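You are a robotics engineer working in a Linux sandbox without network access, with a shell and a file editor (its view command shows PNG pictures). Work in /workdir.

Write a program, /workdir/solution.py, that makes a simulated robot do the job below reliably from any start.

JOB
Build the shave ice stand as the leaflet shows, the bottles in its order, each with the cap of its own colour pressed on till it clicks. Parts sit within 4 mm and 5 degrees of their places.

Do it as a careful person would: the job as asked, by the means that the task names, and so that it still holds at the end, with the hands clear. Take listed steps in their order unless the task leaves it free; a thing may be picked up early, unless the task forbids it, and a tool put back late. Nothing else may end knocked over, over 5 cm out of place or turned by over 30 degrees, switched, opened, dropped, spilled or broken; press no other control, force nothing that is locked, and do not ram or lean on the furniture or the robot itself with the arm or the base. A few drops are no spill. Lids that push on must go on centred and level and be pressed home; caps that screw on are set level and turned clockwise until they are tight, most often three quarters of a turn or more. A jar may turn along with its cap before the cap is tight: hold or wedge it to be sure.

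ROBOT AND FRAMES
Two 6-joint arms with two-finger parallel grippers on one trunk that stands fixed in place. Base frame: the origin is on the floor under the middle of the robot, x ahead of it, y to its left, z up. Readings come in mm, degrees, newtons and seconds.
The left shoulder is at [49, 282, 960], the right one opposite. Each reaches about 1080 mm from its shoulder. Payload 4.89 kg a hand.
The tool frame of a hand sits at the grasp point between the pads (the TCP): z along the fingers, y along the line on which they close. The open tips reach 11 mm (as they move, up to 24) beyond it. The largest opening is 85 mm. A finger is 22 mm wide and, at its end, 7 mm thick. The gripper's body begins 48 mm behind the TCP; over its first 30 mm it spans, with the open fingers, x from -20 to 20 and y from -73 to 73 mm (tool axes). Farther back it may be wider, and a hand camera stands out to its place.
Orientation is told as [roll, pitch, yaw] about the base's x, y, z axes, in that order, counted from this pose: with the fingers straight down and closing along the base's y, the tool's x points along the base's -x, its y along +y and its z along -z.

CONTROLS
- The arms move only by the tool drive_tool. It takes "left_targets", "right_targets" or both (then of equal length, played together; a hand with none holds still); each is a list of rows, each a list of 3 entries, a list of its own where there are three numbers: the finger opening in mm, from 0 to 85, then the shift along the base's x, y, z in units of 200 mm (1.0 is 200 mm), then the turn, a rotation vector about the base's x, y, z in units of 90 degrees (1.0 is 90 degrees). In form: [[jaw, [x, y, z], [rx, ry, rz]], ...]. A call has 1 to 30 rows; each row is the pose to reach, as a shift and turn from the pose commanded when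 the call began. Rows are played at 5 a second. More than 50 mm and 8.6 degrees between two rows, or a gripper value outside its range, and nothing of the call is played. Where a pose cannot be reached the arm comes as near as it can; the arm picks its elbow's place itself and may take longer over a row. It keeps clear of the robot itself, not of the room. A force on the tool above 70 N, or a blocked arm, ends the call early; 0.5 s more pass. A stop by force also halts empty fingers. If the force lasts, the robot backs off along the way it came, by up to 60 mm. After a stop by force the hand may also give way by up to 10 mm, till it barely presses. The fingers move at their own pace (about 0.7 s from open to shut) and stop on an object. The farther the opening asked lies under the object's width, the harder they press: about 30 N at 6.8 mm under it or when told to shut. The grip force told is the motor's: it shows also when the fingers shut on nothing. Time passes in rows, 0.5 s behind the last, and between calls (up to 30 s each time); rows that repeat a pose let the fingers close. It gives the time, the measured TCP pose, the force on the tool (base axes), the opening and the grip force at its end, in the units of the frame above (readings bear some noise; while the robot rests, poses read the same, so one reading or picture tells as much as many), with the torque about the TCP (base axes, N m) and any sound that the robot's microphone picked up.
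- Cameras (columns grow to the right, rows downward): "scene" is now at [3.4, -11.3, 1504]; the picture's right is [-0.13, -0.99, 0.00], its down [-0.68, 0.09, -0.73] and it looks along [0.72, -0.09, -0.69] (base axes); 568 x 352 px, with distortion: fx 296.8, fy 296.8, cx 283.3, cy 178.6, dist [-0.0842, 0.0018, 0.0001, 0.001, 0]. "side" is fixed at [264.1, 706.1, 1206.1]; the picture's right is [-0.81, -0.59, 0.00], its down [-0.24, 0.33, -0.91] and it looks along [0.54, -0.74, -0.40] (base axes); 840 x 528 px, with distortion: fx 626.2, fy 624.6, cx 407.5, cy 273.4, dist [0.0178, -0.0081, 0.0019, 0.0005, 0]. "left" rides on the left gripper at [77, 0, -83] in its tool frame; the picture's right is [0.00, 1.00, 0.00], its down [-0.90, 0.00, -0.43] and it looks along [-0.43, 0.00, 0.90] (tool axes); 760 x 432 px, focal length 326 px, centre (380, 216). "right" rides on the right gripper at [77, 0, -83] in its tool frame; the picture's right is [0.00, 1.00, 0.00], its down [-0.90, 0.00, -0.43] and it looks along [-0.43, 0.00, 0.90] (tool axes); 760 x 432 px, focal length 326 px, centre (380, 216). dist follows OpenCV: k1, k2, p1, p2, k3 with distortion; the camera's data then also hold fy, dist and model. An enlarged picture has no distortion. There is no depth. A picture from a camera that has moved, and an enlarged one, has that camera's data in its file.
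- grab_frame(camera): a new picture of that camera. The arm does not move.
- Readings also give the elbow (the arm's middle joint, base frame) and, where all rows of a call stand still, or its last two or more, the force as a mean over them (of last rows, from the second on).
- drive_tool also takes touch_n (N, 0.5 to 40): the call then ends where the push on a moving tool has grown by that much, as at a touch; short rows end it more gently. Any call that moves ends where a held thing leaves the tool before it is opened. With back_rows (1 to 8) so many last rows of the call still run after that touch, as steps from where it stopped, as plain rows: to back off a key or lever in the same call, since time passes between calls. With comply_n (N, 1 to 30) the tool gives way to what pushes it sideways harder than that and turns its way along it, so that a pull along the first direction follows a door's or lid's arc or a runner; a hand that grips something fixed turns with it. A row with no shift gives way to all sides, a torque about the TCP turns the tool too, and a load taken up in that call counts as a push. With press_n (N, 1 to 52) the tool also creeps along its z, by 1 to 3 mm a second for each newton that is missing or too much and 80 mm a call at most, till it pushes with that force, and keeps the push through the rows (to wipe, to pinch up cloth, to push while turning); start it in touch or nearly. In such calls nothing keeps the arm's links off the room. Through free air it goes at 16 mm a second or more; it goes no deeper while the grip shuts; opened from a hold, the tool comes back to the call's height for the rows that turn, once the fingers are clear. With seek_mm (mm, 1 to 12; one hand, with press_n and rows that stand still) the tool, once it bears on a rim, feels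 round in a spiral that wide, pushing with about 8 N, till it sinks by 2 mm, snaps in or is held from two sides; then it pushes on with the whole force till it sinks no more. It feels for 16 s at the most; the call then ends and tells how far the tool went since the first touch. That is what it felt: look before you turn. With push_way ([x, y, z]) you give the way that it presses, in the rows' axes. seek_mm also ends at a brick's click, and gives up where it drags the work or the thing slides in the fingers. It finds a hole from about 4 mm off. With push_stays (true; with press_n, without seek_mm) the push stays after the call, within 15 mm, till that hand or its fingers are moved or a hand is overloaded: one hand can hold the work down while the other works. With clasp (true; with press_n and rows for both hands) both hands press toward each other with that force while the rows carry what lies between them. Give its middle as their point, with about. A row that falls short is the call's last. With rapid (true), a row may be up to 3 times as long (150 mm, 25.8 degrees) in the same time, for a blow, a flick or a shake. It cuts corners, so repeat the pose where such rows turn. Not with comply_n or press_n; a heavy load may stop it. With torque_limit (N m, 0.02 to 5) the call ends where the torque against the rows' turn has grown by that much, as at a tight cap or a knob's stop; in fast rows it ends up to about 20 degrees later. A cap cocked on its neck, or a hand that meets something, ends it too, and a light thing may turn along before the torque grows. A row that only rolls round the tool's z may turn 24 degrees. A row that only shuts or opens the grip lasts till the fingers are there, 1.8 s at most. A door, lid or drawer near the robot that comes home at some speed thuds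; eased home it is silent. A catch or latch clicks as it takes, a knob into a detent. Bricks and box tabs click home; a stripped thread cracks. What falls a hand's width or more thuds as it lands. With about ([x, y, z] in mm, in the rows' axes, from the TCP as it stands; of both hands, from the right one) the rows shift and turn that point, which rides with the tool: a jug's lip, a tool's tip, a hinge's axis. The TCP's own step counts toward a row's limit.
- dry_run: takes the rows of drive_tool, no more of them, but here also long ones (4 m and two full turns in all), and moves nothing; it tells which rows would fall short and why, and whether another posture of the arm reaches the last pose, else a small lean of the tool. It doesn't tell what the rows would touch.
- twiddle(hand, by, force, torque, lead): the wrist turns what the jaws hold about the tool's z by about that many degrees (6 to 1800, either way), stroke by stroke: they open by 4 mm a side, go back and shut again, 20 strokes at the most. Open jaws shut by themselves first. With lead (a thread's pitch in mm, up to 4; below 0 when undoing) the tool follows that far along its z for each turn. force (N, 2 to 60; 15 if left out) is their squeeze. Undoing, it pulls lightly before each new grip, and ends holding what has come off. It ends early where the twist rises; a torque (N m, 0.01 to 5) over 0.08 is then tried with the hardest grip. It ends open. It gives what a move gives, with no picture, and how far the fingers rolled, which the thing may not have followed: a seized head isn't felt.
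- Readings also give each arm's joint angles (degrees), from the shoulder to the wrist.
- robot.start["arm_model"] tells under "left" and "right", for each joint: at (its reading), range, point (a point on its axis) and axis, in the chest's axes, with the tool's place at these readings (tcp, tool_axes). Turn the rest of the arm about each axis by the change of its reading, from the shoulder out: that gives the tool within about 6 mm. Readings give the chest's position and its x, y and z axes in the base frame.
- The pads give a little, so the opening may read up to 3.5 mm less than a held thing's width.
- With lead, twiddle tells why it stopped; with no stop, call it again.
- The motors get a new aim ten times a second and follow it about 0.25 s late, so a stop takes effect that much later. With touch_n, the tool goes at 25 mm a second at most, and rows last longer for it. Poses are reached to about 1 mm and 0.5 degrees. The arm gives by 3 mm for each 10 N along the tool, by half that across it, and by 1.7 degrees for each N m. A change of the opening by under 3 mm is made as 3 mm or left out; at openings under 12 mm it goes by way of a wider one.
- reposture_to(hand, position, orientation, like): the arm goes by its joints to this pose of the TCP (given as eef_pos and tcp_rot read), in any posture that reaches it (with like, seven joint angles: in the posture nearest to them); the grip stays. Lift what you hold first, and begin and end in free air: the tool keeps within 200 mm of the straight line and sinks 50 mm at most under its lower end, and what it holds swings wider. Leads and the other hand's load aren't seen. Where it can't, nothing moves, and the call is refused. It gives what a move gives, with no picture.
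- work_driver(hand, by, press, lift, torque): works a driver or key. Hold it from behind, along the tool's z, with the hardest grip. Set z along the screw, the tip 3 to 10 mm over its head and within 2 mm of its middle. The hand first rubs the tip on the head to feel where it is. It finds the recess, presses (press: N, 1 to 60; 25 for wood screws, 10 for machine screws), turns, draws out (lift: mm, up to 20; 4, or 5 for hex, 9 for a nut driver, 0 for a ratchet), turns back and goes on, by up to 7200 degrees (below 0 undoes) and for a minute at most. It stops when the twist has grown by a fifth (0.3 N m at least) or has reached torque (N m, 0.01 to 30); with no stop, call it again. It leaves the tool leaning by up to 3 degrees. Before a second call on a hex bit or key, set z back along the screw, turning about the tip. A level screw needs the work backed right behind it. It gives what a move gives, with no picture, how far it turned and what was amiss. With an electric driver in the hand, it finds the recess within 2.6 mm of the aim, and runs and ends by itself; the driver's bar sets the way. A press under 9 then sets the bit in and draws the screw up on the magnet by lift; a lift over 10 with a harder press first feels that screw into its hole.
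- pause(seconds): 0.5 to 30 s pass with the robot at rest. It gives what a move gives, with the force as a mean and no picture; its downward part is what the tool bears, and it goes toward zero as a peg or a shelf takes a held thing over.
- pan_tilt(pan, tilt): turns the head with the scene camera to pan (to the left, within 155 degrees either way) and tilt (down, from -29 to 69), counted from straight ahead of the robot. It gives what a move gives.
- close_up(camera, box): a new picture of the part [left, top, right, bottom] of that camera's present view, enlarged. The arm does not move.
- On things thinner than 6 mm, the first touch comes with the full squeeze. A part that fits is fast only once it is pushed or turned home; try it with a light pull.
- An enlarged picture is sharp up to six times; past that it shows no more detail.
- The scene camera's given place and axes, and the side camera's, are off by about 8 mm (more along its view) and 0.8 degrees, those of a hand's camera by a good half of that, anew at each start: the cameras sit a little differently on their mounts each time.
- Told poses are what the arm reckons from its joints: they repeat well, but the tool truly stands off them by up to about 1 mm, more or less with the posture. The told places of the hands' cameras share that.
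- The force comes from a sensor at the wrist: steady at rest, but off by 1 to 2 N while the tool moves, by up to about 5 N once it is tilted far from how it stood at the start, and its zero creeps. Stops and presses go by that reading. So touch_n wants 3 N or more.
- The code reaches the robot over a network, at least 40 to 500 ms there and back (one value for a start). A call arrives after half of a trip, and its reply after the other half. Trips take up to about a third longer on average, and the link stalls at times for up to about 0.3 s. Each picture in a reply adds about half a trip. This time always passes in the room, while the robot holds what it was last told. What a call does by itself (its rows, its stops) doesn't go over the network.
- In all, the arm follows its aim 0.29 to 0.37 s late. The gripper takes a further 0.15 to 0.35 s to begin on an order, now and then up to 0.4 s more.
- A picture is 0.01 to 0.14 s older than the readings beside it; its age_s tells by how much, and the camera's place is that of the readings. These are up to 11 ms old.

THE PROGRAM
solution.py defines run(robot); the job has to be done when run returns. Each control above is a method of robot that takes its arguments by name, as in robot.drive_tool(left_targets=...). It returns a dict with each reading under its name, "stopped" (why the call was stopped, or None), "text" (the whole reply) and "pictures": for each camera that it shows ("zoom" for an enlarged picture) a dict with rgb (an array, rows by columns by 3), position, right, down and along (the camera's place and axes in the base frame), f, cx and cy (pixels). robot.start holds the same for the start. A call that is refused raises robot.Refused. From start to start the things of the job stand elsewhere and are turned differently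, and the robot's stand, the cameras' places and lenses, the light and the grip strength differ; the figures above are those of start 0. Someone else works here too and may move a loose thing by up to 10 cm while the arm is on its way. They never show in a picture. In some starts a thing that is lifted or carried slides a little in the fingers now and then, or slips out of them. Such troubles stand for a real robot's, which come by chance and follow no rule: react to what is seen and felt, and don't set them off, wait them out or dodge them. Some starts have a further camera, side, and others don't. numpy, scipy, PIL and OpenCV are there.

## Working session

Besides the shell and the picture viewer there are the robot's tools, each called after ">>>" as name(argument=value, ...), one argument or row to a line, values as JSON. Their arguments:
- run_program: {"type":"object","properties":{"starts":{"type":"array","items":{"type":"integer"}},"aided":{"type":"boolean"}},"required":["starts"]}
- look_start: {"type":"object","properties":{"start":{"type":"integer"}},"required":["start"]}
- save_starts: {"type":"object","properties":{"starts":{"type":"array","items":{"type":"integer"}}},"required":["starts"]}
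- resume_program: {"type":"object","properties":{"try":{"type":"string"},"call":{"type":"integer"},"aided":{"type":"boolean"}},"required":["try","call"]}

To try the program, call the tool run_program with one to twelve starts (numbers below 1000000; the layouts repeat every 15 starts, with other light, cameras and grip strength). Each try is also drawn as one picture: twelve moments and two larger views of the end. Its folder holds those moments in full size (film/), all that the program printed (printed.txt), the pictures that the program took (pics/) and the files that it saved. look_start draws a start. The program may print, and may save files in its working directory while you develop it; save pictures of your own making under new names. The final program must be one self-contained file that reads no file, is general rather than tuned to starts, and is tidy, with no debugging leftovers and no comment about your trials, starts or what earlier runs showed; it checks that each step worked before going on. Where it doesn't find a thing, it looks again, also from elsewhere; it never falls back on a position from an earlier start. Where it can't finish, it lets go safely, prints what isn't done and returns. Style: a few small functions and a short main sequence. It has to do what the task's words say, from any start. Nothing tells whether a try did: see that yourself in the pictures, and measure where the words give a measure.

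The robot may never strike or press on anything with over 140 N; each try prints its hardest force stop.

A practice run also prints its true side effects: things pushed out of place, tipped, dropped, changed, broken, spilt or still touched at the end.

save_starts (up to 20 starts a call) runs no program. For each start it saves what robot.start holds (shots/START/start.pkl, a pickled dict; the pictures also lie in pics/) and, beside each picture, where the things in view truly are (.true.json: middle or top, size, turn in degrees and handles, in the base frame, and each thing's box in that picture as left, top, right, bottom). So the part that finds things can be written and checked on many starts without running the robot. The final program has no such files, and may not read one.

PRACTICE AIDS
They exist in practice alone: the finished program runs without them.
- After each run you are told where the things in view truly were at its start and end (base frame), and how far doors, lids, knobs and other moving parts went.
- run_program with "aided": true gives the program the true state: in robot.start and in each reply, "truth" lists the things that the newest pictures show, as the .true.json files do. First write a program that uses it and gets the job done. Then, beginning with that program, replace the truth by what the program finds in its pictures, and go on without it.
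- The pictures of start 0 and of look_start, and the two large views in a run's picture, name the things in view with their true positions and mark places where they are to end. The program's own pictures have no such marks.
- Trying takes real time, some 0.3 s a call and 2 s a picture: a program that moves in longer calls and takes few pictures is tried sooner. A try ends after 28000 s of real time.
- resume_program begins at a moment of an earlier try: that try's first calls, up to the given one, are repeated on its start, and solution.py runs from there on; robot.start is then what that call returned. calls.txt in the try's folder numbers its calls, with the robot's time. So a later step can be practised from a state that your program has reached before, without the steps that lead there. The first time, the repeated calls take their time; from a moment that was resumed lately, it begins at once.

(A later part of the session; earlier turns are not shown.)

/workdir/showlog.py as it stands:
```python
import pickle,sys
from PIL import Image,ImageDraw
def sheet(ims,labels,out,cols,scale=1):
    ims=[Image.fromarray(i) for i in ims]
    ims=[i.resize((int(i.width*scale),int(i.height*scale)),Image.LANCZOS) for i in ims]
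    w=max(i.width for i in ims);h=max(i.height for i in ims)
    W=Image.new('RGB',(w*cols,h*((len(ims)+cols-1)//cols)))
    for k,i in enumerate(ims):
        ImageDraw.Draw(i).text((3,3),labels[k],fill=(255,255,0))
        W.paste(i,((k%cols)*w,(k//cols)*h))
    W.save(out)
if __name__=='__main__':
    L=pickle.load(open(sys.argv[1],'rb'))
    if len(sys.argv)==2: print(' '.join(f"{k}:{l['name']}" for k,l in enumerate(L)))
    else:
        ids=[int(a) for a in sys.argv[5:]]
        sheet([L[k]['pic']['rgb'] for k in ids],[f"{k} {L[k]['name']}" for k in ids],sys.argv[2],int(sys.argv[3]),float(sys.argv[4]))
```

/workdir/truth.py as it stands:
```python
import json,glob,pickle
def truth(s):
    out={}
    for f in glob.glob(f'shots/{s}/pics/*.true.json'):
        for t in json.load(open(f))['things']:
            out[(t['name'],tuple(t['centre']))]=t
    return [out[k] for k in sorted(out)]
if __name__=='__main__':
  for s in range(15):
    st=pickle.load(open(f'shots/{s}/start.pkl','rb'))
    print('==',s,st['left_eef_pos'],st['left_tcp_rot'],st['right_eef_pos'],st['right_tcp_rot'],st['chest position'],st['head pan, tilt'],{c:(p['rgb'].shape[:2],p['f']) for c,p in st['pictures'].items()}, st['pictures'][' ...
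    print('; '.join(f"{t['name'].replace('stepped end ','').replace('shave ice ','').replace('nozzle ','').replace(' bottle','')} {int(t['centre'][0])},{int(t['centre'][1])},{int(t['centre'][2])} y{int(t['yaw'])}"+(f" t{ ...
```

>>> run_program(
  starts=[1003,2507,4411,7778,12345,23456,50004,88810,135792,314165,654322,987651],
)

```text
start 1003: the program ran to its end; ended at 938 s after 335 calls; force stops 0; side effects: none; picture: runs/028_start1003/film.png
truly, at the start (base frame, mm): stand base middle [891.0, -101.0, 752.0], turned -88.0 degrees; five-hole rail middle [701.0, 107.0, 745.0], turned -88.0 degrees; three-hole rail middle [657.0, -275.0, 745.0], turned -98.0 degrees; surfboard sign middle [949.0, -397.0, 833.0], turned -99.0 degrees; stepped end block middle [752.0, -302.0, 769.0], turned -7.0 degrees; stepped end block middle [859.0, -435.0, 769.0], turned 144.0 degrees; cherry bottle middle [1098.0, 245.0, 795.0], turned 55.0 degrees; mango bottle middle [966.0, 366.0, 795.0], turned 66.0 degrees; lemon bottle middle [885.0, 295.0, 795.0], turned -84.0 degrees; lime bottle middle [879.0, 132.0, 795.0], turned -180.0 degrees; coconut bottle middle [975.0, 245.0, 795.0], turned 141.0 degrees; shave ice cup middle [715.0, -521.0, 770.0], turned 63.0 degrees; shave ice cup middle [908.0, -624.0, 770.0], turned 153.0 degrees; shave ice cup middle [1098.0, -446.0, 770.0], turned -65.0 degrees; nozzle cap middle [810.0, 142.0, 750.0], turned 172.0 degrees; nozzle cap middle [819.0, 297.0, 750.0], turned -113.0 degrees
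truly, at the end (base frame, mm): stand base middle [891.0, -101.0, 752.0], turned -88.0 degrees; five-hole rail middle [914.0, -99.0, 807.0], turned -88.0 degrees; three-hole rail middle [840.0, -101.0, 782.0], turned -88.0 degrees; surfboard sign middle [965.0, -98.0, 850.0], turned -88.0 degrees; stepped end block middle [872.0, 59.0, 786.0], turned -89.0 degrees; stepped end block middle [881.0, -261.0, 786.0], turned -88.0 degrees; cherry bottle middle [909.0, 14.0, 812.0], turned 33.0 degrees; mango bottle middle [913.0, -43.0, 812.0], turned 20.0 degrees; lemon bottle middle [914.0, -99.0, 812.0], turned -122.0 degrees; lime bottle middle [914.0, -156.0, 812.0], turned 163.0 degrees; coconut bottle middle [918.0, -212.0, 812.0], turned 120.0 degrees; shave ice cup middle [843.0, -191.0, 787.0], turned 89.0 degrees; shave ice cup middle [837.0, -11.0, 787.0], turned -164.0 degrees; shave ice cup middle [840.0, -101.0, 787.0], turned -68.0 degrees; nozzle cap middle [909.0, 14.0, 876.0], turned 89.0 degrees; nozzle cap middle [913.0, -43.0, 876.0], turned 157.0 degrees
The stand is built.

start 2507: the program ran to its end; ended at 966 s after 346 calls; force stops 0; side effects: none; picture: runs/028_start2507/film.png
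truly, at the start (base frame, mm): stand base middle [852.0, -35.0, 752.0], turned 94.0 degrees; five-hole rail middle [688.0, 131.0, 745.0], turned -86.0 degrees; three-hole rail middle [676.0, -234.0, 745.0], turned 92.0 degrees; surfboard sign middle [964.0, -347.0, 833.0], turned -63.0 degrees; stepped end block middle [821.0, -278.0, 769.0], turned -89.0 degrees; stepped end block middle [822.0, -360.0, 769.0], turned -77.0 degrees; cherry bottle middle [727.0, 384.0, 795.0], turned -42.0 degrees; mango bottle middle [996.0, 228.0, 795.0], turned -180.0 degrees; lemon bottle middle [897.0, 401.0, 795.0], turned -143.0 degrees; lime bottle middle [909.0, 226.0, 795.0], turned 77.0 degrees; coconut bottle middle [812.0, 386.0, 795.0], turned -157.0 degrees; shave ice cup middle [949.0, -503.0, 770.0], turned -11.0 degrees; shave ice cup middle [863.0, -574.0, 770.0], turned 96.0 degrees; shave ice cup middle [763.0, -478.0, 770.0], turned 117.0 degrees; nozzle cap middle [780.0, 220.0, 750.0], turned 69.0 degrees; nozzle cap middle [832.0, 244.0, 750.0], turned 163.0 degrees
truly, at the end (base frame, mm): stand base middle [852.0, -35.0, 752.0], turned 94.0 degrees; five-hole rail middle [831.0, -36.0, 807.0], turned -86.0 degrees; three-hole rail middle [903.0, -31.0, 782.0], turned 94.0 degrees; surfboard sign middle [778.0, -40.0, 850.0], turned -86.0 degrees; stepped end block middle [878.0, -193.0, 786.0], turned 94.0 degrees; stepped end block middle [856.0, 126.0, 786.0], turned 94.0 degrees; cherry bottle middle [838.0, -150.0, 812.0], turned -85.0 degrees; mango bottle middle [835.0, -92.0, 812.0], turned 119.0 degrees; lemon bottle middle [829.0, -36.0, 812.0], turned -164.0 degrees; lime bottle middle [827.0, 21.0, 812.0], turned 32.0 degrees; coconut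 bottle middle [823.0, 77.0, 812.0], turned -170.0 degrees; shave ice cup middle [904.0, -31.0, 787.0], turned -14.0 degrees; shave ice cup middle [896.0, 59.0, 787.0], turned 117.0 degrees; shave ice cup middle [910.0, -121.0, 787.0], turned 130.0 degrees; nozzle cap middle [838.0, -150.0, 876.0], turned 161.0 degrees; nozzle cap middle [835.0, -92.0, 876.0], turned 140.0 degrees
The stand is built.

start 4411: the program ran to its end; ended at 1070 s after 373 calls; force stops 0; side effects: none; picture: runs/028_start4411/film.png
truly, at the start (base frame, mm): stand base middle [865.0, -100.0, 752.0], turned -90.0 degrees; five-hole rail middle [674.0, 102.0, 745.0], turned -94.0 degrees; three-hole rail middle [671.0, -285.0, 745.0], turned -94.0 degrees; surfboard sign middle [945.0, -380.0, 833.0], turned -69.0 degrees; stepped end block middle [745.0, -406.0, 769.0], turned -5.0 degrees; stepped end block middle [1055.0, -401.0, 769.0], turned 49.0 degrees; cherry bottle middle [709.0, 341.0, 795.0], turned 63.0 degrees; mango bottle middle [830.0, 276.0, 795.0], turned -153.0 degrees; lemon bottle middle [776.0, 421.0, 795.0], turned 133.0 degrees; lime bottle middle [826.0, 123.0, 795.0], turned 68.0 degrees; coconut bottle middle [922.0, 191.0, 795.0], turned -45.0 degrees; shave ice cup middle [707.0, -539.0, 770.0], turned 102.0 degrees; shave ice cup middle [812.0, -475.0, 770.0], turned -103.0 degrees; shave ice cup middle [1010.0, -578.0, 770.0], turned 36.0 degrees; nozzle cap middle [1071.0, 273.0, 750.0], turned 71.0 degrees; nozzle cap middle [898.0, 124.0, 750.0], turned 137.0 degrees
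truly, at the end (base frame, mm): stand base middle [865.0, -100.0, 752.0], turned -90.0 degrees; five-hole rail middle [888.0, -100.0, 807.0], turned -90.0 degrees; three-hole rail middle [813.0, -100.0, 782.0], turned -90.0 degrees; surfboard sign middle [939.0, -100.0, 850.0], turned -90.0 degrees; stepped end block middle [851.0, 60.0, 786.0], turned -90.0 degrees; stepped end block middle [850.0, -260.0, 786.0], turned -90.0 degrees; cherry bottle middle [889.0, 14.0, 812.0], turned 41.0 degrees; mango bottle middle [888.0, -42.0, 812.0], turned 161.0 degrees; lemon bottle middle [888.0, -100.0, 812.0], turned 101.0 degrees; lime bottle middle [887.0, -157.0, 812.0], turned 71.0 degrees; coconut bottle middle [887.0, -214.0, 812.0], turned -71.0 degrees; shave ice cup middle [814.0, -100.0, 787.0], turned 148.0 degrees; shave ice cup middle [813.0, -10.0, 787.0], turned -87.0 degrees; shave ice cup middle [811.0, -191.0, 787.0], turned 64.0 degrees; nozzle cap middle [889.0, 14.0, 876.0], turned -142.0 degrees; nozzle cap middle [888.0, -42.0, 876.0], turned 156.0 degrees
The stand is built.

start 7778: the program ran to its end; ended at 1104 s after 409 calls; force stops 0; side effects: none; picture: runs/028_start7778/film.png
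truly, at the start (base frame, mm): stand base middle [844.0, -82.0, 752.0], turned -88.0 degrees; five-hole rail middle [690.0, 94.0, 745.0], turned -89.0 degrees; three-hole rail middle [650.0, -297.0, 745.0], turned -90.0 degrees; surfboard sign middle [922.0, -394.0, 833.0], turned -84.0 degrees; stepped end block middle [813.0, -338.0, 769.0], turned -94.0 degrees; stepped end block middle [788.0, -440.0, 769.0], turned 72.0 degrees; cherry bottle middle [957.0, 246.0, 795.0], turned 106.0 degrees; mango bottle middle [1017.0, 91.0, 795.0], turned 26.0 degrees; lemon bottle middle [930.0, 316.0, 795.0], turned 173.0 degrees; lime bottle middle [1041.0, 199.0, 795.0], turned -68.0 degrees; coconut bottle middle [914.0, 166.0, 795.0], turned 57.0 degrees; shave ice cup middle [680.0, -530.0, 770.0], turned -34.0 degrees; shave ice cup middle [962.0, -586.0, 770.0], turned 2.0 degrees; shave ice cup middle [1073.0, -483.0, 770.0], turned -81.0 degrees; nozzle cap middle [920.0, 391.0, 750.0], turned -168.0 degrees; nozzle cap middle [802.0, 379.0, 750.0], turned 85.0 degrees
truly, at the end (base frame, mm): stand base middle [844.0, -82.0, 752.0], turned -88.0 degrees; five-hole rail middle [867.0, -81.0, 807.0], turned -88.0 degrees; three-hole rail middle [792.0, -82.0, 782.0], turned 92.0 degrees; surfboard sign middle [918.0, -79.0, 850.0], turned -88.0 degrees; stepped end block middle [825.0, 78.0, 786.0], turned -88.0 degrees; stepped end block middle [834.0, -242.0, 786.0], turned -88.0 degrees; cherry bottle middle [864.0, 32.0, 812.0], turned 86.0 degrees; mango bottle middle [866.0, -24.0, 812.0], turned -43.0 degrees; lemon bottle middle [867.0, -81.0, 812.0], turned -178.0 degrees; lime bottle middle [869.0, -138.0, 812.0], turned -99.0 degrees; coconut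 bottle middle [869.0, -195.0, 812.0], turned 27.0 degrees; shave ice cup middle [790.0, 8.0, 787.0], turned 19.0 degrees; shave ice cup middle [793.0, -82.0, 787.0], turned 37.0 degrees; shave ice cup middle [793.0, -173.0, 787.0], turned -75.0 degrees; nozzle cap middle [864.0, 32.0, 876.0], turned 109.0 degrees; nozzle cap middle [866.0, -24.0, 876.0], turned 157.0 degrees
red bottle: it slipped out of the fingers
The stand is built.

start 12345: the program ran to its end; ended at 1061 s after 362 calls; force stops 0; side effects: none; picture: runs/028_start12345/film.png
truly, at the start (base frame, mm): stand base middle [865.0, -100.0, 752.0], turned -90.0 degrees; five-hole rail middle [675.0, 109.0, 745.0], turned -87.0 degrees; three-hole rail middle [680.0, -300.0, 745.0], turned -91.0 degrees; surfboard sign middle [902.0, -405.0, 833.0], turned -53.0 degrees; stepped end block middle [626.0, -214.0, 769.0], turned 0.0 degrees; stepped end block middle [767.0, -365.0, 769.0], turned -160.0 degrees; cherry bottle middle [1084.0, 167.0, 795.0], turned 2.0 degrees; mango bottle middle [919.0, 155.0, 795.0], turned -41.0 degrees; lemon bottle middle [1039.0, 249.0, 795.0], turned 147.0 degrees; lime bottle middle [776.0, 327.0, 795.0], turned -98.0 degrees; coconut bottle middle [969.0, 377.0, 795.0], turned -73.0 degrees; shave ice cup middle [738.0, -557.0, 770.0], turned 23.0 degrees; shave ice cup middle [891.0, -550.0, 770.0], turned 109.0 degrees; shave ice cup middle [1124.0, -377.0, 770.0], turned -76.0 degrees; nozzle cap middle [841.0, 194.0, 750.0], turned 178.0 degrees; nozzle cap middle [759.0, 150.0, 750.0], turned 93.0 degrees
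truly, at the end (base frame, mm): stand base middle [865.0, -100.0, 752.0], turned -90.0 degrees; five-hole rail middle [888.0, -100.0, 807.0], turned -90.0 degrees; three-hole rail middle [814.0, -99.0, 782.0], turned 90.0 degrees; surfboard sign middle [939.0, -100.0, 850.0], turned -90.0 degrees; stepped end block middle [850.0, -260.0, 786.0], turned -90.0 degrees; stepped end block middle [850.0, 60.0, 786.0], turned -90.0 degrees; cherry bottle middle [887.0, 14.0, 812.0], turned -45.0 degrees; mango bottle middle [888.0, -43.0, 812.0], turned -51.0 degrees; lemon bottle middle [888.0, -99.0, 812.0], turned 118.0 degrees; lime bottle middle [887.0, -156.0, 812.0], turned -122.0 degrees; coconut bottle middle [887.0, -214.0, 812.0], turned -118.0 degrees; shave ice cup middle [814.0, -9.0, 787.0], turned 81.0 degrees; shave ice cup middle [814.0, -190.0, 787.0], turned 125.0 degrees; shave ice cup middle [814.0, -99.0, 787.0], turned -96.0 degrees; nozzle cap middle [887.0, 14.0, 876.0], turned 97.0 degrees; nozzle cap middle [888.0, -43.0, 876.0], turned 155.0 degrees
The stand is built.

start 23456: the program ran to its end; ended at 1349 s after 459 calls; force stops 0; side effects: none; picture: runs/028_start23456/film.png
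truly, at the start (base frame, mm): stand base middle [865.0, -100.0, 752.0], turned -90.0 degrees; five-hole rail middle [683.0, 273.0, 745.0], turned 78.0 degrees; three-hole rail middle [656.0, -251.0, 745.0], turned -91.0 degrees; surfboard sign middle [945.0, -363.0, 833.0], turned -81.0 degrees; stepped end block middle [816.0, -335.0, 769.0], turned 89.0 degrees; stepped end block middle [833.0, -377.0, 769.0], turned -93.0 degrees; cherry bottle middle [1073.0, 195.0, 795.0], turned 3.0 degrees; mango bottle middle [933.0, 229.0, 795.0], turned 85.0 degrees; lemon bottle middle [958.0, 309.0, 795.0], turned 0.0 degrees; lime bottle middle [861.0, 146.0, 795.0], turned 58.0 degrees; coconut bottle middle [1034.0, 322.0, 795.0], turned 102.0 degrees; shave ice cup middle [723.0, -523.0, 770.0], turned 0.0 degrees; shave ice cup middle [892.0, -490.0, 770.0], turned 116.0 degrees; shave ice cup middle [1065.0, -391.0, 770.0], turned -3.0 degrees; nozzle cap middle [792.0, 233.0, 750.0], turned -76.0 degrees; nozzle cap middle [849.0, 286.0, 750.0], turned -30.0 degrees
truly, at the end (base frame, mm): stand base middle [865.0, -100.0, 752.0], turned -90.0 degrees; five-hole rail middle [888.0, -100.0, 807.0], turned 90.0 degrees; three-hole rail middle [813.0, -100.0, 782.0], turned -90.0 degrees; surfboard sign middle [939.0, -100.0, 850.0], turned -90.0 degrees; stepped end block middle [850.0, 60.0, 786.0], turned -90.0 degrees; stepped end block middle [850.0, -260.0, 786.0], turned -90.0 degrees; cherry bottle middle [887.0, 14.0, 812.0], turned -11.0 degrees; mango bottle middle [888.0, -44.0, 812.0], turned 49.0 degrees; lemon bottle middle [887.0, -101.0, 812.0], turned -51.0 degrees; lime bottle middle [887.0, -157.0, 812.0], turned 34.0 degrees; coconut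 bottle middle [887.0, -215.0, 812.0], turned 61.0 degrees; shave ice cup middle [813.0, -190.0, 787.0], turned 28.0 degrees; shave ice cup middle [813.0, -10.0, 787.0], turned 154.0 degrees; shave ice cup middle [813.0, -100.0, 787.0], turned -75.0 degrees; nozzle cap middle [887.0, 14.0, 876.0], turned 138.0 degrees; nozzle cap middle [888.0, -44.0, 876.0], turned 142.0 degrees
white end block: it slipped out of the fingers
white end block: it slipped out of the fingers
pink cup: it has slid too far in the fingers
The stand is built.

start 50004: the program ran to its end; ended at 1139 s after 388 calls; force stops 0; side effects: none; picture: runs/028_start50004/film.png
truly, at the start (base frame, mm): stand base middle [862.0, -89.0, 752.0], turned 88.0 degrees; five-hole rail middle [663.0, 152.0, 745.0], turned 91.0 degrees; three-hole rail middle [698.0, -244.0, 745.0], turned -97.0 degrees; surfboard sign middle [966.0, -386.0, 833.0], turned -81.0 degrees; stepped end block middle [869.0, -598.0, 769.0], turned 42.0 degrees; stepped end block middle [830.0, -408.0, 769.0], turned 84.0 degrees; cherry bottle middle [907.0, 396.0, 795.0], turned 52.0 degrees; mango bottle middle [818.0, 245.0, 795.0], turned -160.0 degrees; lemon bottle middle [796.0, 404.0, 795.0], turned 123.0 degrees; lime bottle middle [926.0, 214.0, 795.0], turned -73.0 degrees; coconut bottle middle [817.0, 161.0, 795.0], turned 178.0 degrees; shave ice cup middle [1116.0, -367.0, 770.0], turned 87.0 degrees; shave ice cup middle [691.0, -605.0, 770.0], turned -94.0 degrees; shave ice cup middle [1049.0, -497.0, 770.0], turned -170.0 degrees; nozzle cap middle [1089.0, 208.0, 750.0], turned -11.0 degrees; nozzle cap middle [741.0, 150.0, 750.0], turned 169.0 degrees
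truly, at the end (base frame, mm): stand base middle [862.0, -89.0, 752.0], turned 88.0 degrees; five-hole rail middle [840.0, -87.0, 807.0], turned 88.0 degrees; three-hole rail middle [913.0, -89.0, 782.0], turned -92.0 degrees; surfboard sign middle [788.0, -86.0, 850.0], turned -92.0 degrees; stepped end block middle [871.0, -248.0, 786.0], turned 88.0 degrees; stepped end block middle [882.0, 71.0, 786.0], turned 88.0 degrees; cherry bottle middle [838.0, -202.0, 812.0], turned 1.0 degrees; mango bottle middle [840.0, -144.0, 812.0], turned 154.0 degrees; lemon bottle middle [841.0, -87.0, 812.0], turned 98.0 degrees; lime bottle middle [843.0, -31.0, 812.0], turned -128.0 degrees; coconut bottle middle [845.0, 26.0, 812.0], turned -162.0 degrees; shave ice cup middle [916.0, 2.0, 787.0], turned -107.0 degrees; shave ice cup middle [911.0, -179.0, 787.0], turned 88.0 degrees; shave ice cup middle [911.0, -89.0, 787.0], turned -169.0 degrees; nozzle cap middle [838.0, -202.0, 876.0], turned -176.0 degrees; nozzle cap middle [840.0, -144.0, 876.0], turned -176.0 degrees
The stand is built.

start 88810: the program ran to its end; ended at 1631 s after 598 calls; force stops 0; side effects: none; picture: runs/028_start88810/film.png
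truly, at the start (base frame, mm): stand base middle [847.0, -17.0, 752.0], turned -88.0 degrees; five-hole rail middle [685.0, 150.0, 745.0], turned -89.0 degrees; three-hole rail middle [672.0, -322.0, 745.0], turned -86.0 degrees; surfboard sign middle [975.0, -358.0, 833.0], turned -82.0 degrees; stepped end block middle [824.0, -251.0, 769.0], turned -71.0 degrees; stepped end block middle [1112.0, -399.0, 769.0], turned 18.0 degrees; cherry bottle middle [851.0, 295.0, 795.0], turned -43.0 degrees; mango bottle middle [967.0, 313.0, 795.0], turned 87.0 degrees; lemon bottle middle [814.0, 223.0, 795.0], turned 52.0 degrees; lime bottle middle [968.0, 233.0, 795.0], turned 33.0 degrees; coconut bottle middle [886.0, 215.0, 795.0], turned -167.0 degrees; shave ice cup middle [784.0, -335.0, 770.0], turned 106.0 degrees; shave ice cup middle [832.0, -513.0, 770.0], turned 122.0 degrees; shave ice cup middle [894.0, -414.0, 770.0], turned -75.0 degrees; nozzle cap middle [712.0, 394.0, 750.0], turned 37.0 degrees; nozzle cap middle [783.0, 297.0, 750.0], turned 46.0 degrees
truly, at the end (base frame, mm): stand base middle [847.0, -17.0, 752.0], turned -88.0 degrees; five-hole rail middle [869.0, -16.0, 807.0], turned -88.0 degrees; three-hole rail middle [795.0, -19.0, 782.0], turned 92.0 degrees; surfboard sign middle [920.0, -15.0, 850.0], turned -88.0 degrees; stepped end block middle [827.0, 142.0, 786.0], turned -88.0 degrees; stepped end block middle [837.0, -177.0, 786.0], turned -88.0 degrees; cherry bottle middle [865.0, 98.0, 812.0], turned -36.0 degrees; mango bottle middle [867.0, 41.0, 812.0], turned 66.0 degrees; lemon bottle middle [869.0, -16.0, 812.0], turned 8.0 degrees; lime bottle middle [871.0, -72.0, 812.0], turned -35.0 degrees; coconut bottle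 middle [872.0, -128.0, 812.0], turned -150.0 degrees; shave ice cup middle [797.0, -109.0, 787.0], turned 150.0 degrees; shave ice cup middle [791.0, 72.0, 787.0], turned 167.0 degrees; shave ice cup middle [794.0, -18.0, 787.0], turned -42.0 degrees; nozzle cap middle [865.0, 98.0, 876.0], turned 123.0 degrees; nozzle cap middle [867.0, 41.0, 876.0], turned 158.0 degrees
white end block: it slipped out of the fingers
white end block: it slipped out of the fingers
The stand is built.

start 135792: the program ran to its end; ended at 1118 s after 359 calls; force stops 0; side effects: none; picture: runs/028_start135792/film.png
truly, at the start (base frame, mm): stand base middle [865.0, -100.0, 752.0], turned -90.0 degrees; five-hole rail middle [715.0, 110.0, 745.0], turned -92.0 degrees; three-hole rail middle [649.0, -268.0, 745.0], turned -91.0 degrees; surfboard sign middle [945.0, -365.0, 833.0], turned -87.0 degrees; stepped end block middle [828.0, -317.0, 769.0], turned 83.0 degrees; stepped end block middle [765.0, -420.0, 769.0], turned -156.0 degrees; cherry bottle middle [938.0, 317.0, 795.0], turned -100.0 degrees; mango bottle middle [1028.0, 240.0, 795.0], turned 147.0 degrees; lemon bottle middle [1077.0, 319.0, 795.0], turned 49.0 degrees; lime bottle middle [865.0, 222.0, 795.0], turned -11.0 degrees; coconut bottle middle [852.0, 412.0, 795.0], turned -12.0 degrees; shave ice cup middle [876.0, -529.0, 770.0], turned -116.0 degrees; shave ice cup middle [666.0, -580.0, 770.0], turned -109.0 degrees; shave ice cup middle [969.0, -527.0, 770.0], turned -25.0 degrees; nozzle cap middle [712.0, -106.0, 750.0], turned 123.0 degrees; nozzle cap middle [920.0, 118.0, 750.0], turned -170.0 degrees
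truly, at the end (base frame, mm): stand base middle [865.0, -100.0, 752.0], turned -90.0 degrees; five-hole rail middle [888.0, -100.0, 807.0], turned -90.0 degrees; three-hole rail middle [813.0, -100.0, 782.0], turned -90.0 degrees; surfboard sign middle [939.0, -100.0, 850.0], turned -90.0 degrees; stepped end block middle [850.0, -260.0, 786.0], turned -90.0 degrees; stepped end block middle [850.0, 60.0, 786.0], turned -90.0 degrees; cherry bottle middle [887.0, 15.0, 812.0], turned -127.0 degrees; mango bottle middle [888.0, -41.0, 812.0], turned 103.0 degrees; lemon bottle middle [887.0, -99.0, 812.0], turned 14.0 degrees; lime bottle middle [888.0, -157.0, 812.0], turned -25.0 degrees; coconut bottle middle [889.0, -213.0, 812.0], turned -59.0 degrees; shave ice cup middle [813.0, -100.0, 787.0], turned -73.0 degrees; shave ice cup middle [813.0, -11.0, 787.0], turned -49.0 degrees; shave ice cup middle [812.0, -190.0, 787.0], turned -1.0 degrees; nozzle cap middle [887.0, 15.0, 876.0], turned -174.0 degrees; nozzle cap middle [888.0, -41.0, 876.0], turned 171.0 degrees
The stand is built.

start 314165: the program ran to its end; ended at 1505 s after 518 calls; force stops 0; side effects: none; picture: runs/028_start314165/film.png
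truly, at the start (base frame, mm): stand base middle [865.0, -100.0, 752.0], turned -90.0 degrees; five-hole rail middle [679.0, 67.0, 745.0], turned 85.0 degrees; three-hole rail middle [637.0, -417.0, 745.0], turned -88.0 degrees; surfboard sign middle [956.0, -377.0, 833.0], turned -89.0 degrees; stepped end block middle [814.0, -326.0, 769.0], turned -88.0 degrees; stepped end block middle [703.0, -204.0, 769.0], turned 0.0 degrees; cherry bottle middle [873.0, 422.0, 795.0], turned -50.0 degrees; mango bottle middle [783.0, 321.0, 795.0], turned -52.0 degrees; lemon bottle middle [856.0, 249.0, 795.0], turned 39.0 degrees; lime bottle middle [814.0, 123.0, 795.0], turned 90.0 degrees; coconut bottle middle [1086.0, 322.0, 795.0], turned 20.0 degrees; shave ice cup middle [813.0, -448.0, 770.0], turned -8.0 degrees; shave ice cup middle [906.0, -587.0, 770.0], turned 62.0 degrees; shave ice cup middle [1105.0, -517.0, 770.0], turned -67.0 degrees; nozzle cap middle [784.0, 186.0, 760.0], turned -167.0 degrees; nozzle cap middle [907.0, 135.0, 750.0], turned -29.0 degrees
truly, at the end (base frame, mm): stand base middle [865.0, -100.0, 752.0], turned -90.0 degrees; five-hole rail middle [888.0, -101.0, 807.0], turned 90.0 degrees; three-hole rail middle [813.0, -100.0, 782.0], turned 90.0 degrees; surfboard sign middle [939.0, -101.0, 850.0], turned -90.0 degrees; stepped end block middle [850.0, 60.0, 786.0], turned -90.0 degrees; stepped end block middle [850.0, -260.0, 786.0], turned -90.0 degrees; cherry bottle middle [887.0, 14.0, 812.0], turned -102.0 degrees; mango bottle middle [887.0, -43.0, 812.0], turned -80.0 degrees; lemon bottle middle [888.0, -100.0, 812.0], turned -15.0 degrees; lime bottle middle [888.0, -157.0, 812.0], turned 66.0 degrees; coconut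 bottle middle [887.0, -214.0, 812.0], turned -21.0 degrees; shave ice cup middle [813.0, -99.0, 787.0], turned -175.0 degrees; shave ice cup middle [813.0, -10.0, 787.0], turned 106.0 degrees; shave ice cup middle [813.0, -190.0, 787.0], turned -49.0 degrees; nozzle cap middle [887.0, 14.0, 876.0], turned -173.0 degrees; nozzle cap middle [887.0, -43.0, 876.0], turned -155.0 degrees
brown three-hole rail: it slipped out of the fingers
brown three-hole rail: the grip missed
green cap: it slipped out of the fingers
pink cup: it slipped out of the fingers
The stand is built.

start 654322: the program ran to its end; ended at 971 s after 361 calls; force stops 0; side effects: none; picture: runs/028_start654322/film.png
truly, at the start (base frame, mm): stand base middle [856.0, -103.0, 752.0], turned -90.0 degrees; five-hole rail middle [685.0, 100.0, 745.0], turned -89.0 degrees; three-hole rail middle [665.0, -322.0, 745.0], turned -91.0 degrees; surfboard sign middle [1012.0, -384.0, 833.0], turned -63.0 degrees; stepped end block middle [829.0, -333.0, 769.0], turned -96.0 degrees; stepped end block middle [741.0, -581.0, 769.0], turned 62.0 degrees; cherry bottle middle [827.0, 242.0, 795.0], turned -1.0 degrees; mango bottle middle [741.0, 341.0, 795.0], turned 60.0 degrees; lemon bottle middle [757.0, 201.0, 795.0], turned -176.0 degrees; lime bottle middle [848.0, 168.0, 795.0], turned -110.0 degrees; coconut bottle middle [941.0, 188.0, 795.0], turned 83.0 degrees; shave ice cup middle [762.0, -409.0, 770.0], turned -19.0 degrees; shave ice cup middle [869.0, -521.0, 770.0], turned -11.0 degrees; shave ice cup middle [1096.0, -539.0, 770.0], turned -120.0 degrees; nozzle cap middle [937.0, 255.0, 750.0], turned -6.0 degrees; nozzle cap middle [767.0, 396.0,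 750.0], turned -151.0 degrees
truly, at the end (base frame, mm): stand base middle [856.0, -103.0, 752.0], turned -90.0 degrees; five-hole rail middle [878.0, -103.0, 807.0], turned 90.0 degrees; three-hole rail middle [803.0, -103.0, 782.0], turned 90.0 degrees; surfboard sign middle [931.0, -102.0, 850.0], turned -90.0 degrees; stepped end block middle [842.0, -263.0, 786.0], turned -90.0 degrees; stepped end block middle [841.0, 57.0, 786.0], turned -90.0 degrees; cherry bottle middle [877.0, 11.0, 812.0], turned -15.0 degrees; mango bottle middle [878.0, -47.0, 812.0], turned 31.0 degrees; lemon bottle middle [878.0, -103.0, 812.0], turned -170.0 degrees; lime bottle middle [878.0, -160.0, 812.0], turned -97.0 degrees; coconut bottle middle [878.0, -218.0, 812.0], turned 56.0 degrees; shave ice cup middle [804.0, -103.0, 787.0], turned 18.0 degrees; shave ice cup middle [804.0, -13.0, 787.0], turned 35.0 degrees; shave ice cup middle [802.0, -194.0, 787.0], turned -96.0 degrees; nozzle cap middle [877.0, 11.0, 876.0], turned 137.0 degrees; nozzle cap middle [878.0, -47.0, 876.0], turned -175.0 degrees
The stand is built.

start 987651: the program ran to its end; ended at 1109 s after 363 calls; force stops 0; side effects: none; picture: runs/028_start987651/film.png
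truly, at the start (base frame, mm): stand base middle [860.0, -101.0, 752.0], turned -90.0 degrees; five-hole rail middle [670.0, 245.0, 745.0], turned 79.0 degrees; three-hole rail middle [676.0, -257.0, 745.0], turned -98.0 degrees; surfboard sign middle [966.0, -387.0, 833.0], turned -77.0 degrees; stepped end block middle [815.0, -326.0, 769.0], turned -97.0 degrees; stepped end block middle [842.0, -384.0, 769.0], turned -95.0 degrees; cherry bottle middle [838.0, 258.0, 795.0], turned 1.0 degrees; mango bottle middle [1017.0, 38.0, 795.0], turned 57.0 degrees; lemon bottle middle [844.0, 148.0, 795.0], turned 170.0 degrees; lime bottle middle [1043.0, 250.0, 795.0], turned -146.0 degrees; coconut bottle middle [947.0, 247.0, 795.0], turned 131.0 degrees; shave ice cup middle [699.0, -552.0, 770.0], turned 170.0 degrees; shave ice cup middle [937.0, -525.0, 770.0], turned -98.0 degrees; shave ice cup middle [1105.0, -360.0, 770.0], turned -123.0 degrees; nozzle cap middle [711.0, 12.0, 750.0], turned 122.0 degrees; nozzle cap middle [909.0, 126.0, 750.0], turned -64.0 degrees
truly, at the end (base frame, mm): stand base middle [860.0, -101.0, 752.0], turned -90.0 degrees; five-hole rail middle [883.0, -100.0, 807.0], turned 90.0 degrees; three-hole rail middle [809.0, -101.0, 782.0], turned -91.0 degrees; surfboard sign middle [934.0, -102.0, 850.0], turned -91.0 degrees; stepped end block middle [846.0, 59.0, 786.0], turned -90.0 degrees; stepped end block middle [844.0, -260.0, 786.0], turned -90.0 degrees; cherry bottle middle [883.0, 14.0, 812.0], turned -14.0 degrees; mango bottle middle [884.0, -43.0, 812.0], turned 64.0 degrees; lemon bottle middle [883.0, -101.0, 812.0], turned 150.0 degrees; lime bottle middle [882.0, -158.0, 812.0], turned 179.0 degrees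; coconut bottle middle [882.0, -215.0, 812.0], turned 101.0 degrees; shave ice cup middle [808.0, -191.0, 787.0], turned -146.0 degrees; shave ice cup middle [809.0, -11.0, 787.0], turned -57.0 degrees; shave ice cup middle [809.0, -100.0, 787.0], turned -114.0 degrees; nozzle cap middle [883.0, 14.0, 876.0], turned 140.0 degrees; nozzle cap middle [884.0, -43.0, 876.0], turned -176.0 degrees
The stand is built.
```

```bash
cd /workdir && ls runs/028_start88810/pics | tail -4 && cat runs/028_start88810/pics/$(ls runs/028_start88810/pics | grep json | tail -1) | head -c 700; echo; cat > t31.py <<'E'
from lib import *
ims=[];lab=[]
for d in sorted(glob.glob('runs/028_start*'),key=lambda d:int(d.split('start')[1])):
    fs=sorted(glob.glob(d+'/pics/*.png'),key=lambda x:int(os.path.basename(x).split('_')[0]))
    im=np.array(Image.open(fs[-2]).convert('RGB'))[::-1,::-1]
    ims.append(np.ascontiguousarray(im[60:,130:690]));lab.append(d[9:])
sheet(ims,lab,'v/a.png',3,1.1)
E
export OMP_NUM_THREADS=1 OPENBLAS_NUM_THREADS=1; python t31.py; for r in runs/028_start*; do echo $r $(awk '{printf "%s", substr($4,1,1)}' $r/calls.txt | sed -E 's/(dg){5}/T/g' | tr -cd 'Tp' ); done
```

```text
650_left.json
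650_left.png
652_left.json
652_left.png
{"position": [726.8, -88.1, 1103.1], "right": [-0.9343, 0.345, -0.0892], "down": [0.2789, 0.8638, 0.4196], "along": [0.2218, 0.3672, -0.9033], "f": 325.6, "cx": 380.0, "cy": 216.0, "age_s": 0.03}
runs/028_start1003 TTTT
runs/028_start12345 TTTT
runs/028_start135792 TTTT
runs/028_start23456 TTpTTpTTTTTT
runs/028_start2507 TTTT
runs/028_start314165 TTpTTTTpTTpTTTTTT
runs/028_start4411 TTTT
runs/028_start50004 TTTT
runs/028_start654322 TTTT
runs/028_start7778 TTpTTTTTT
runs/028_start88810 TTpTTpTTTT
runs/028_start987651 TTTT
```

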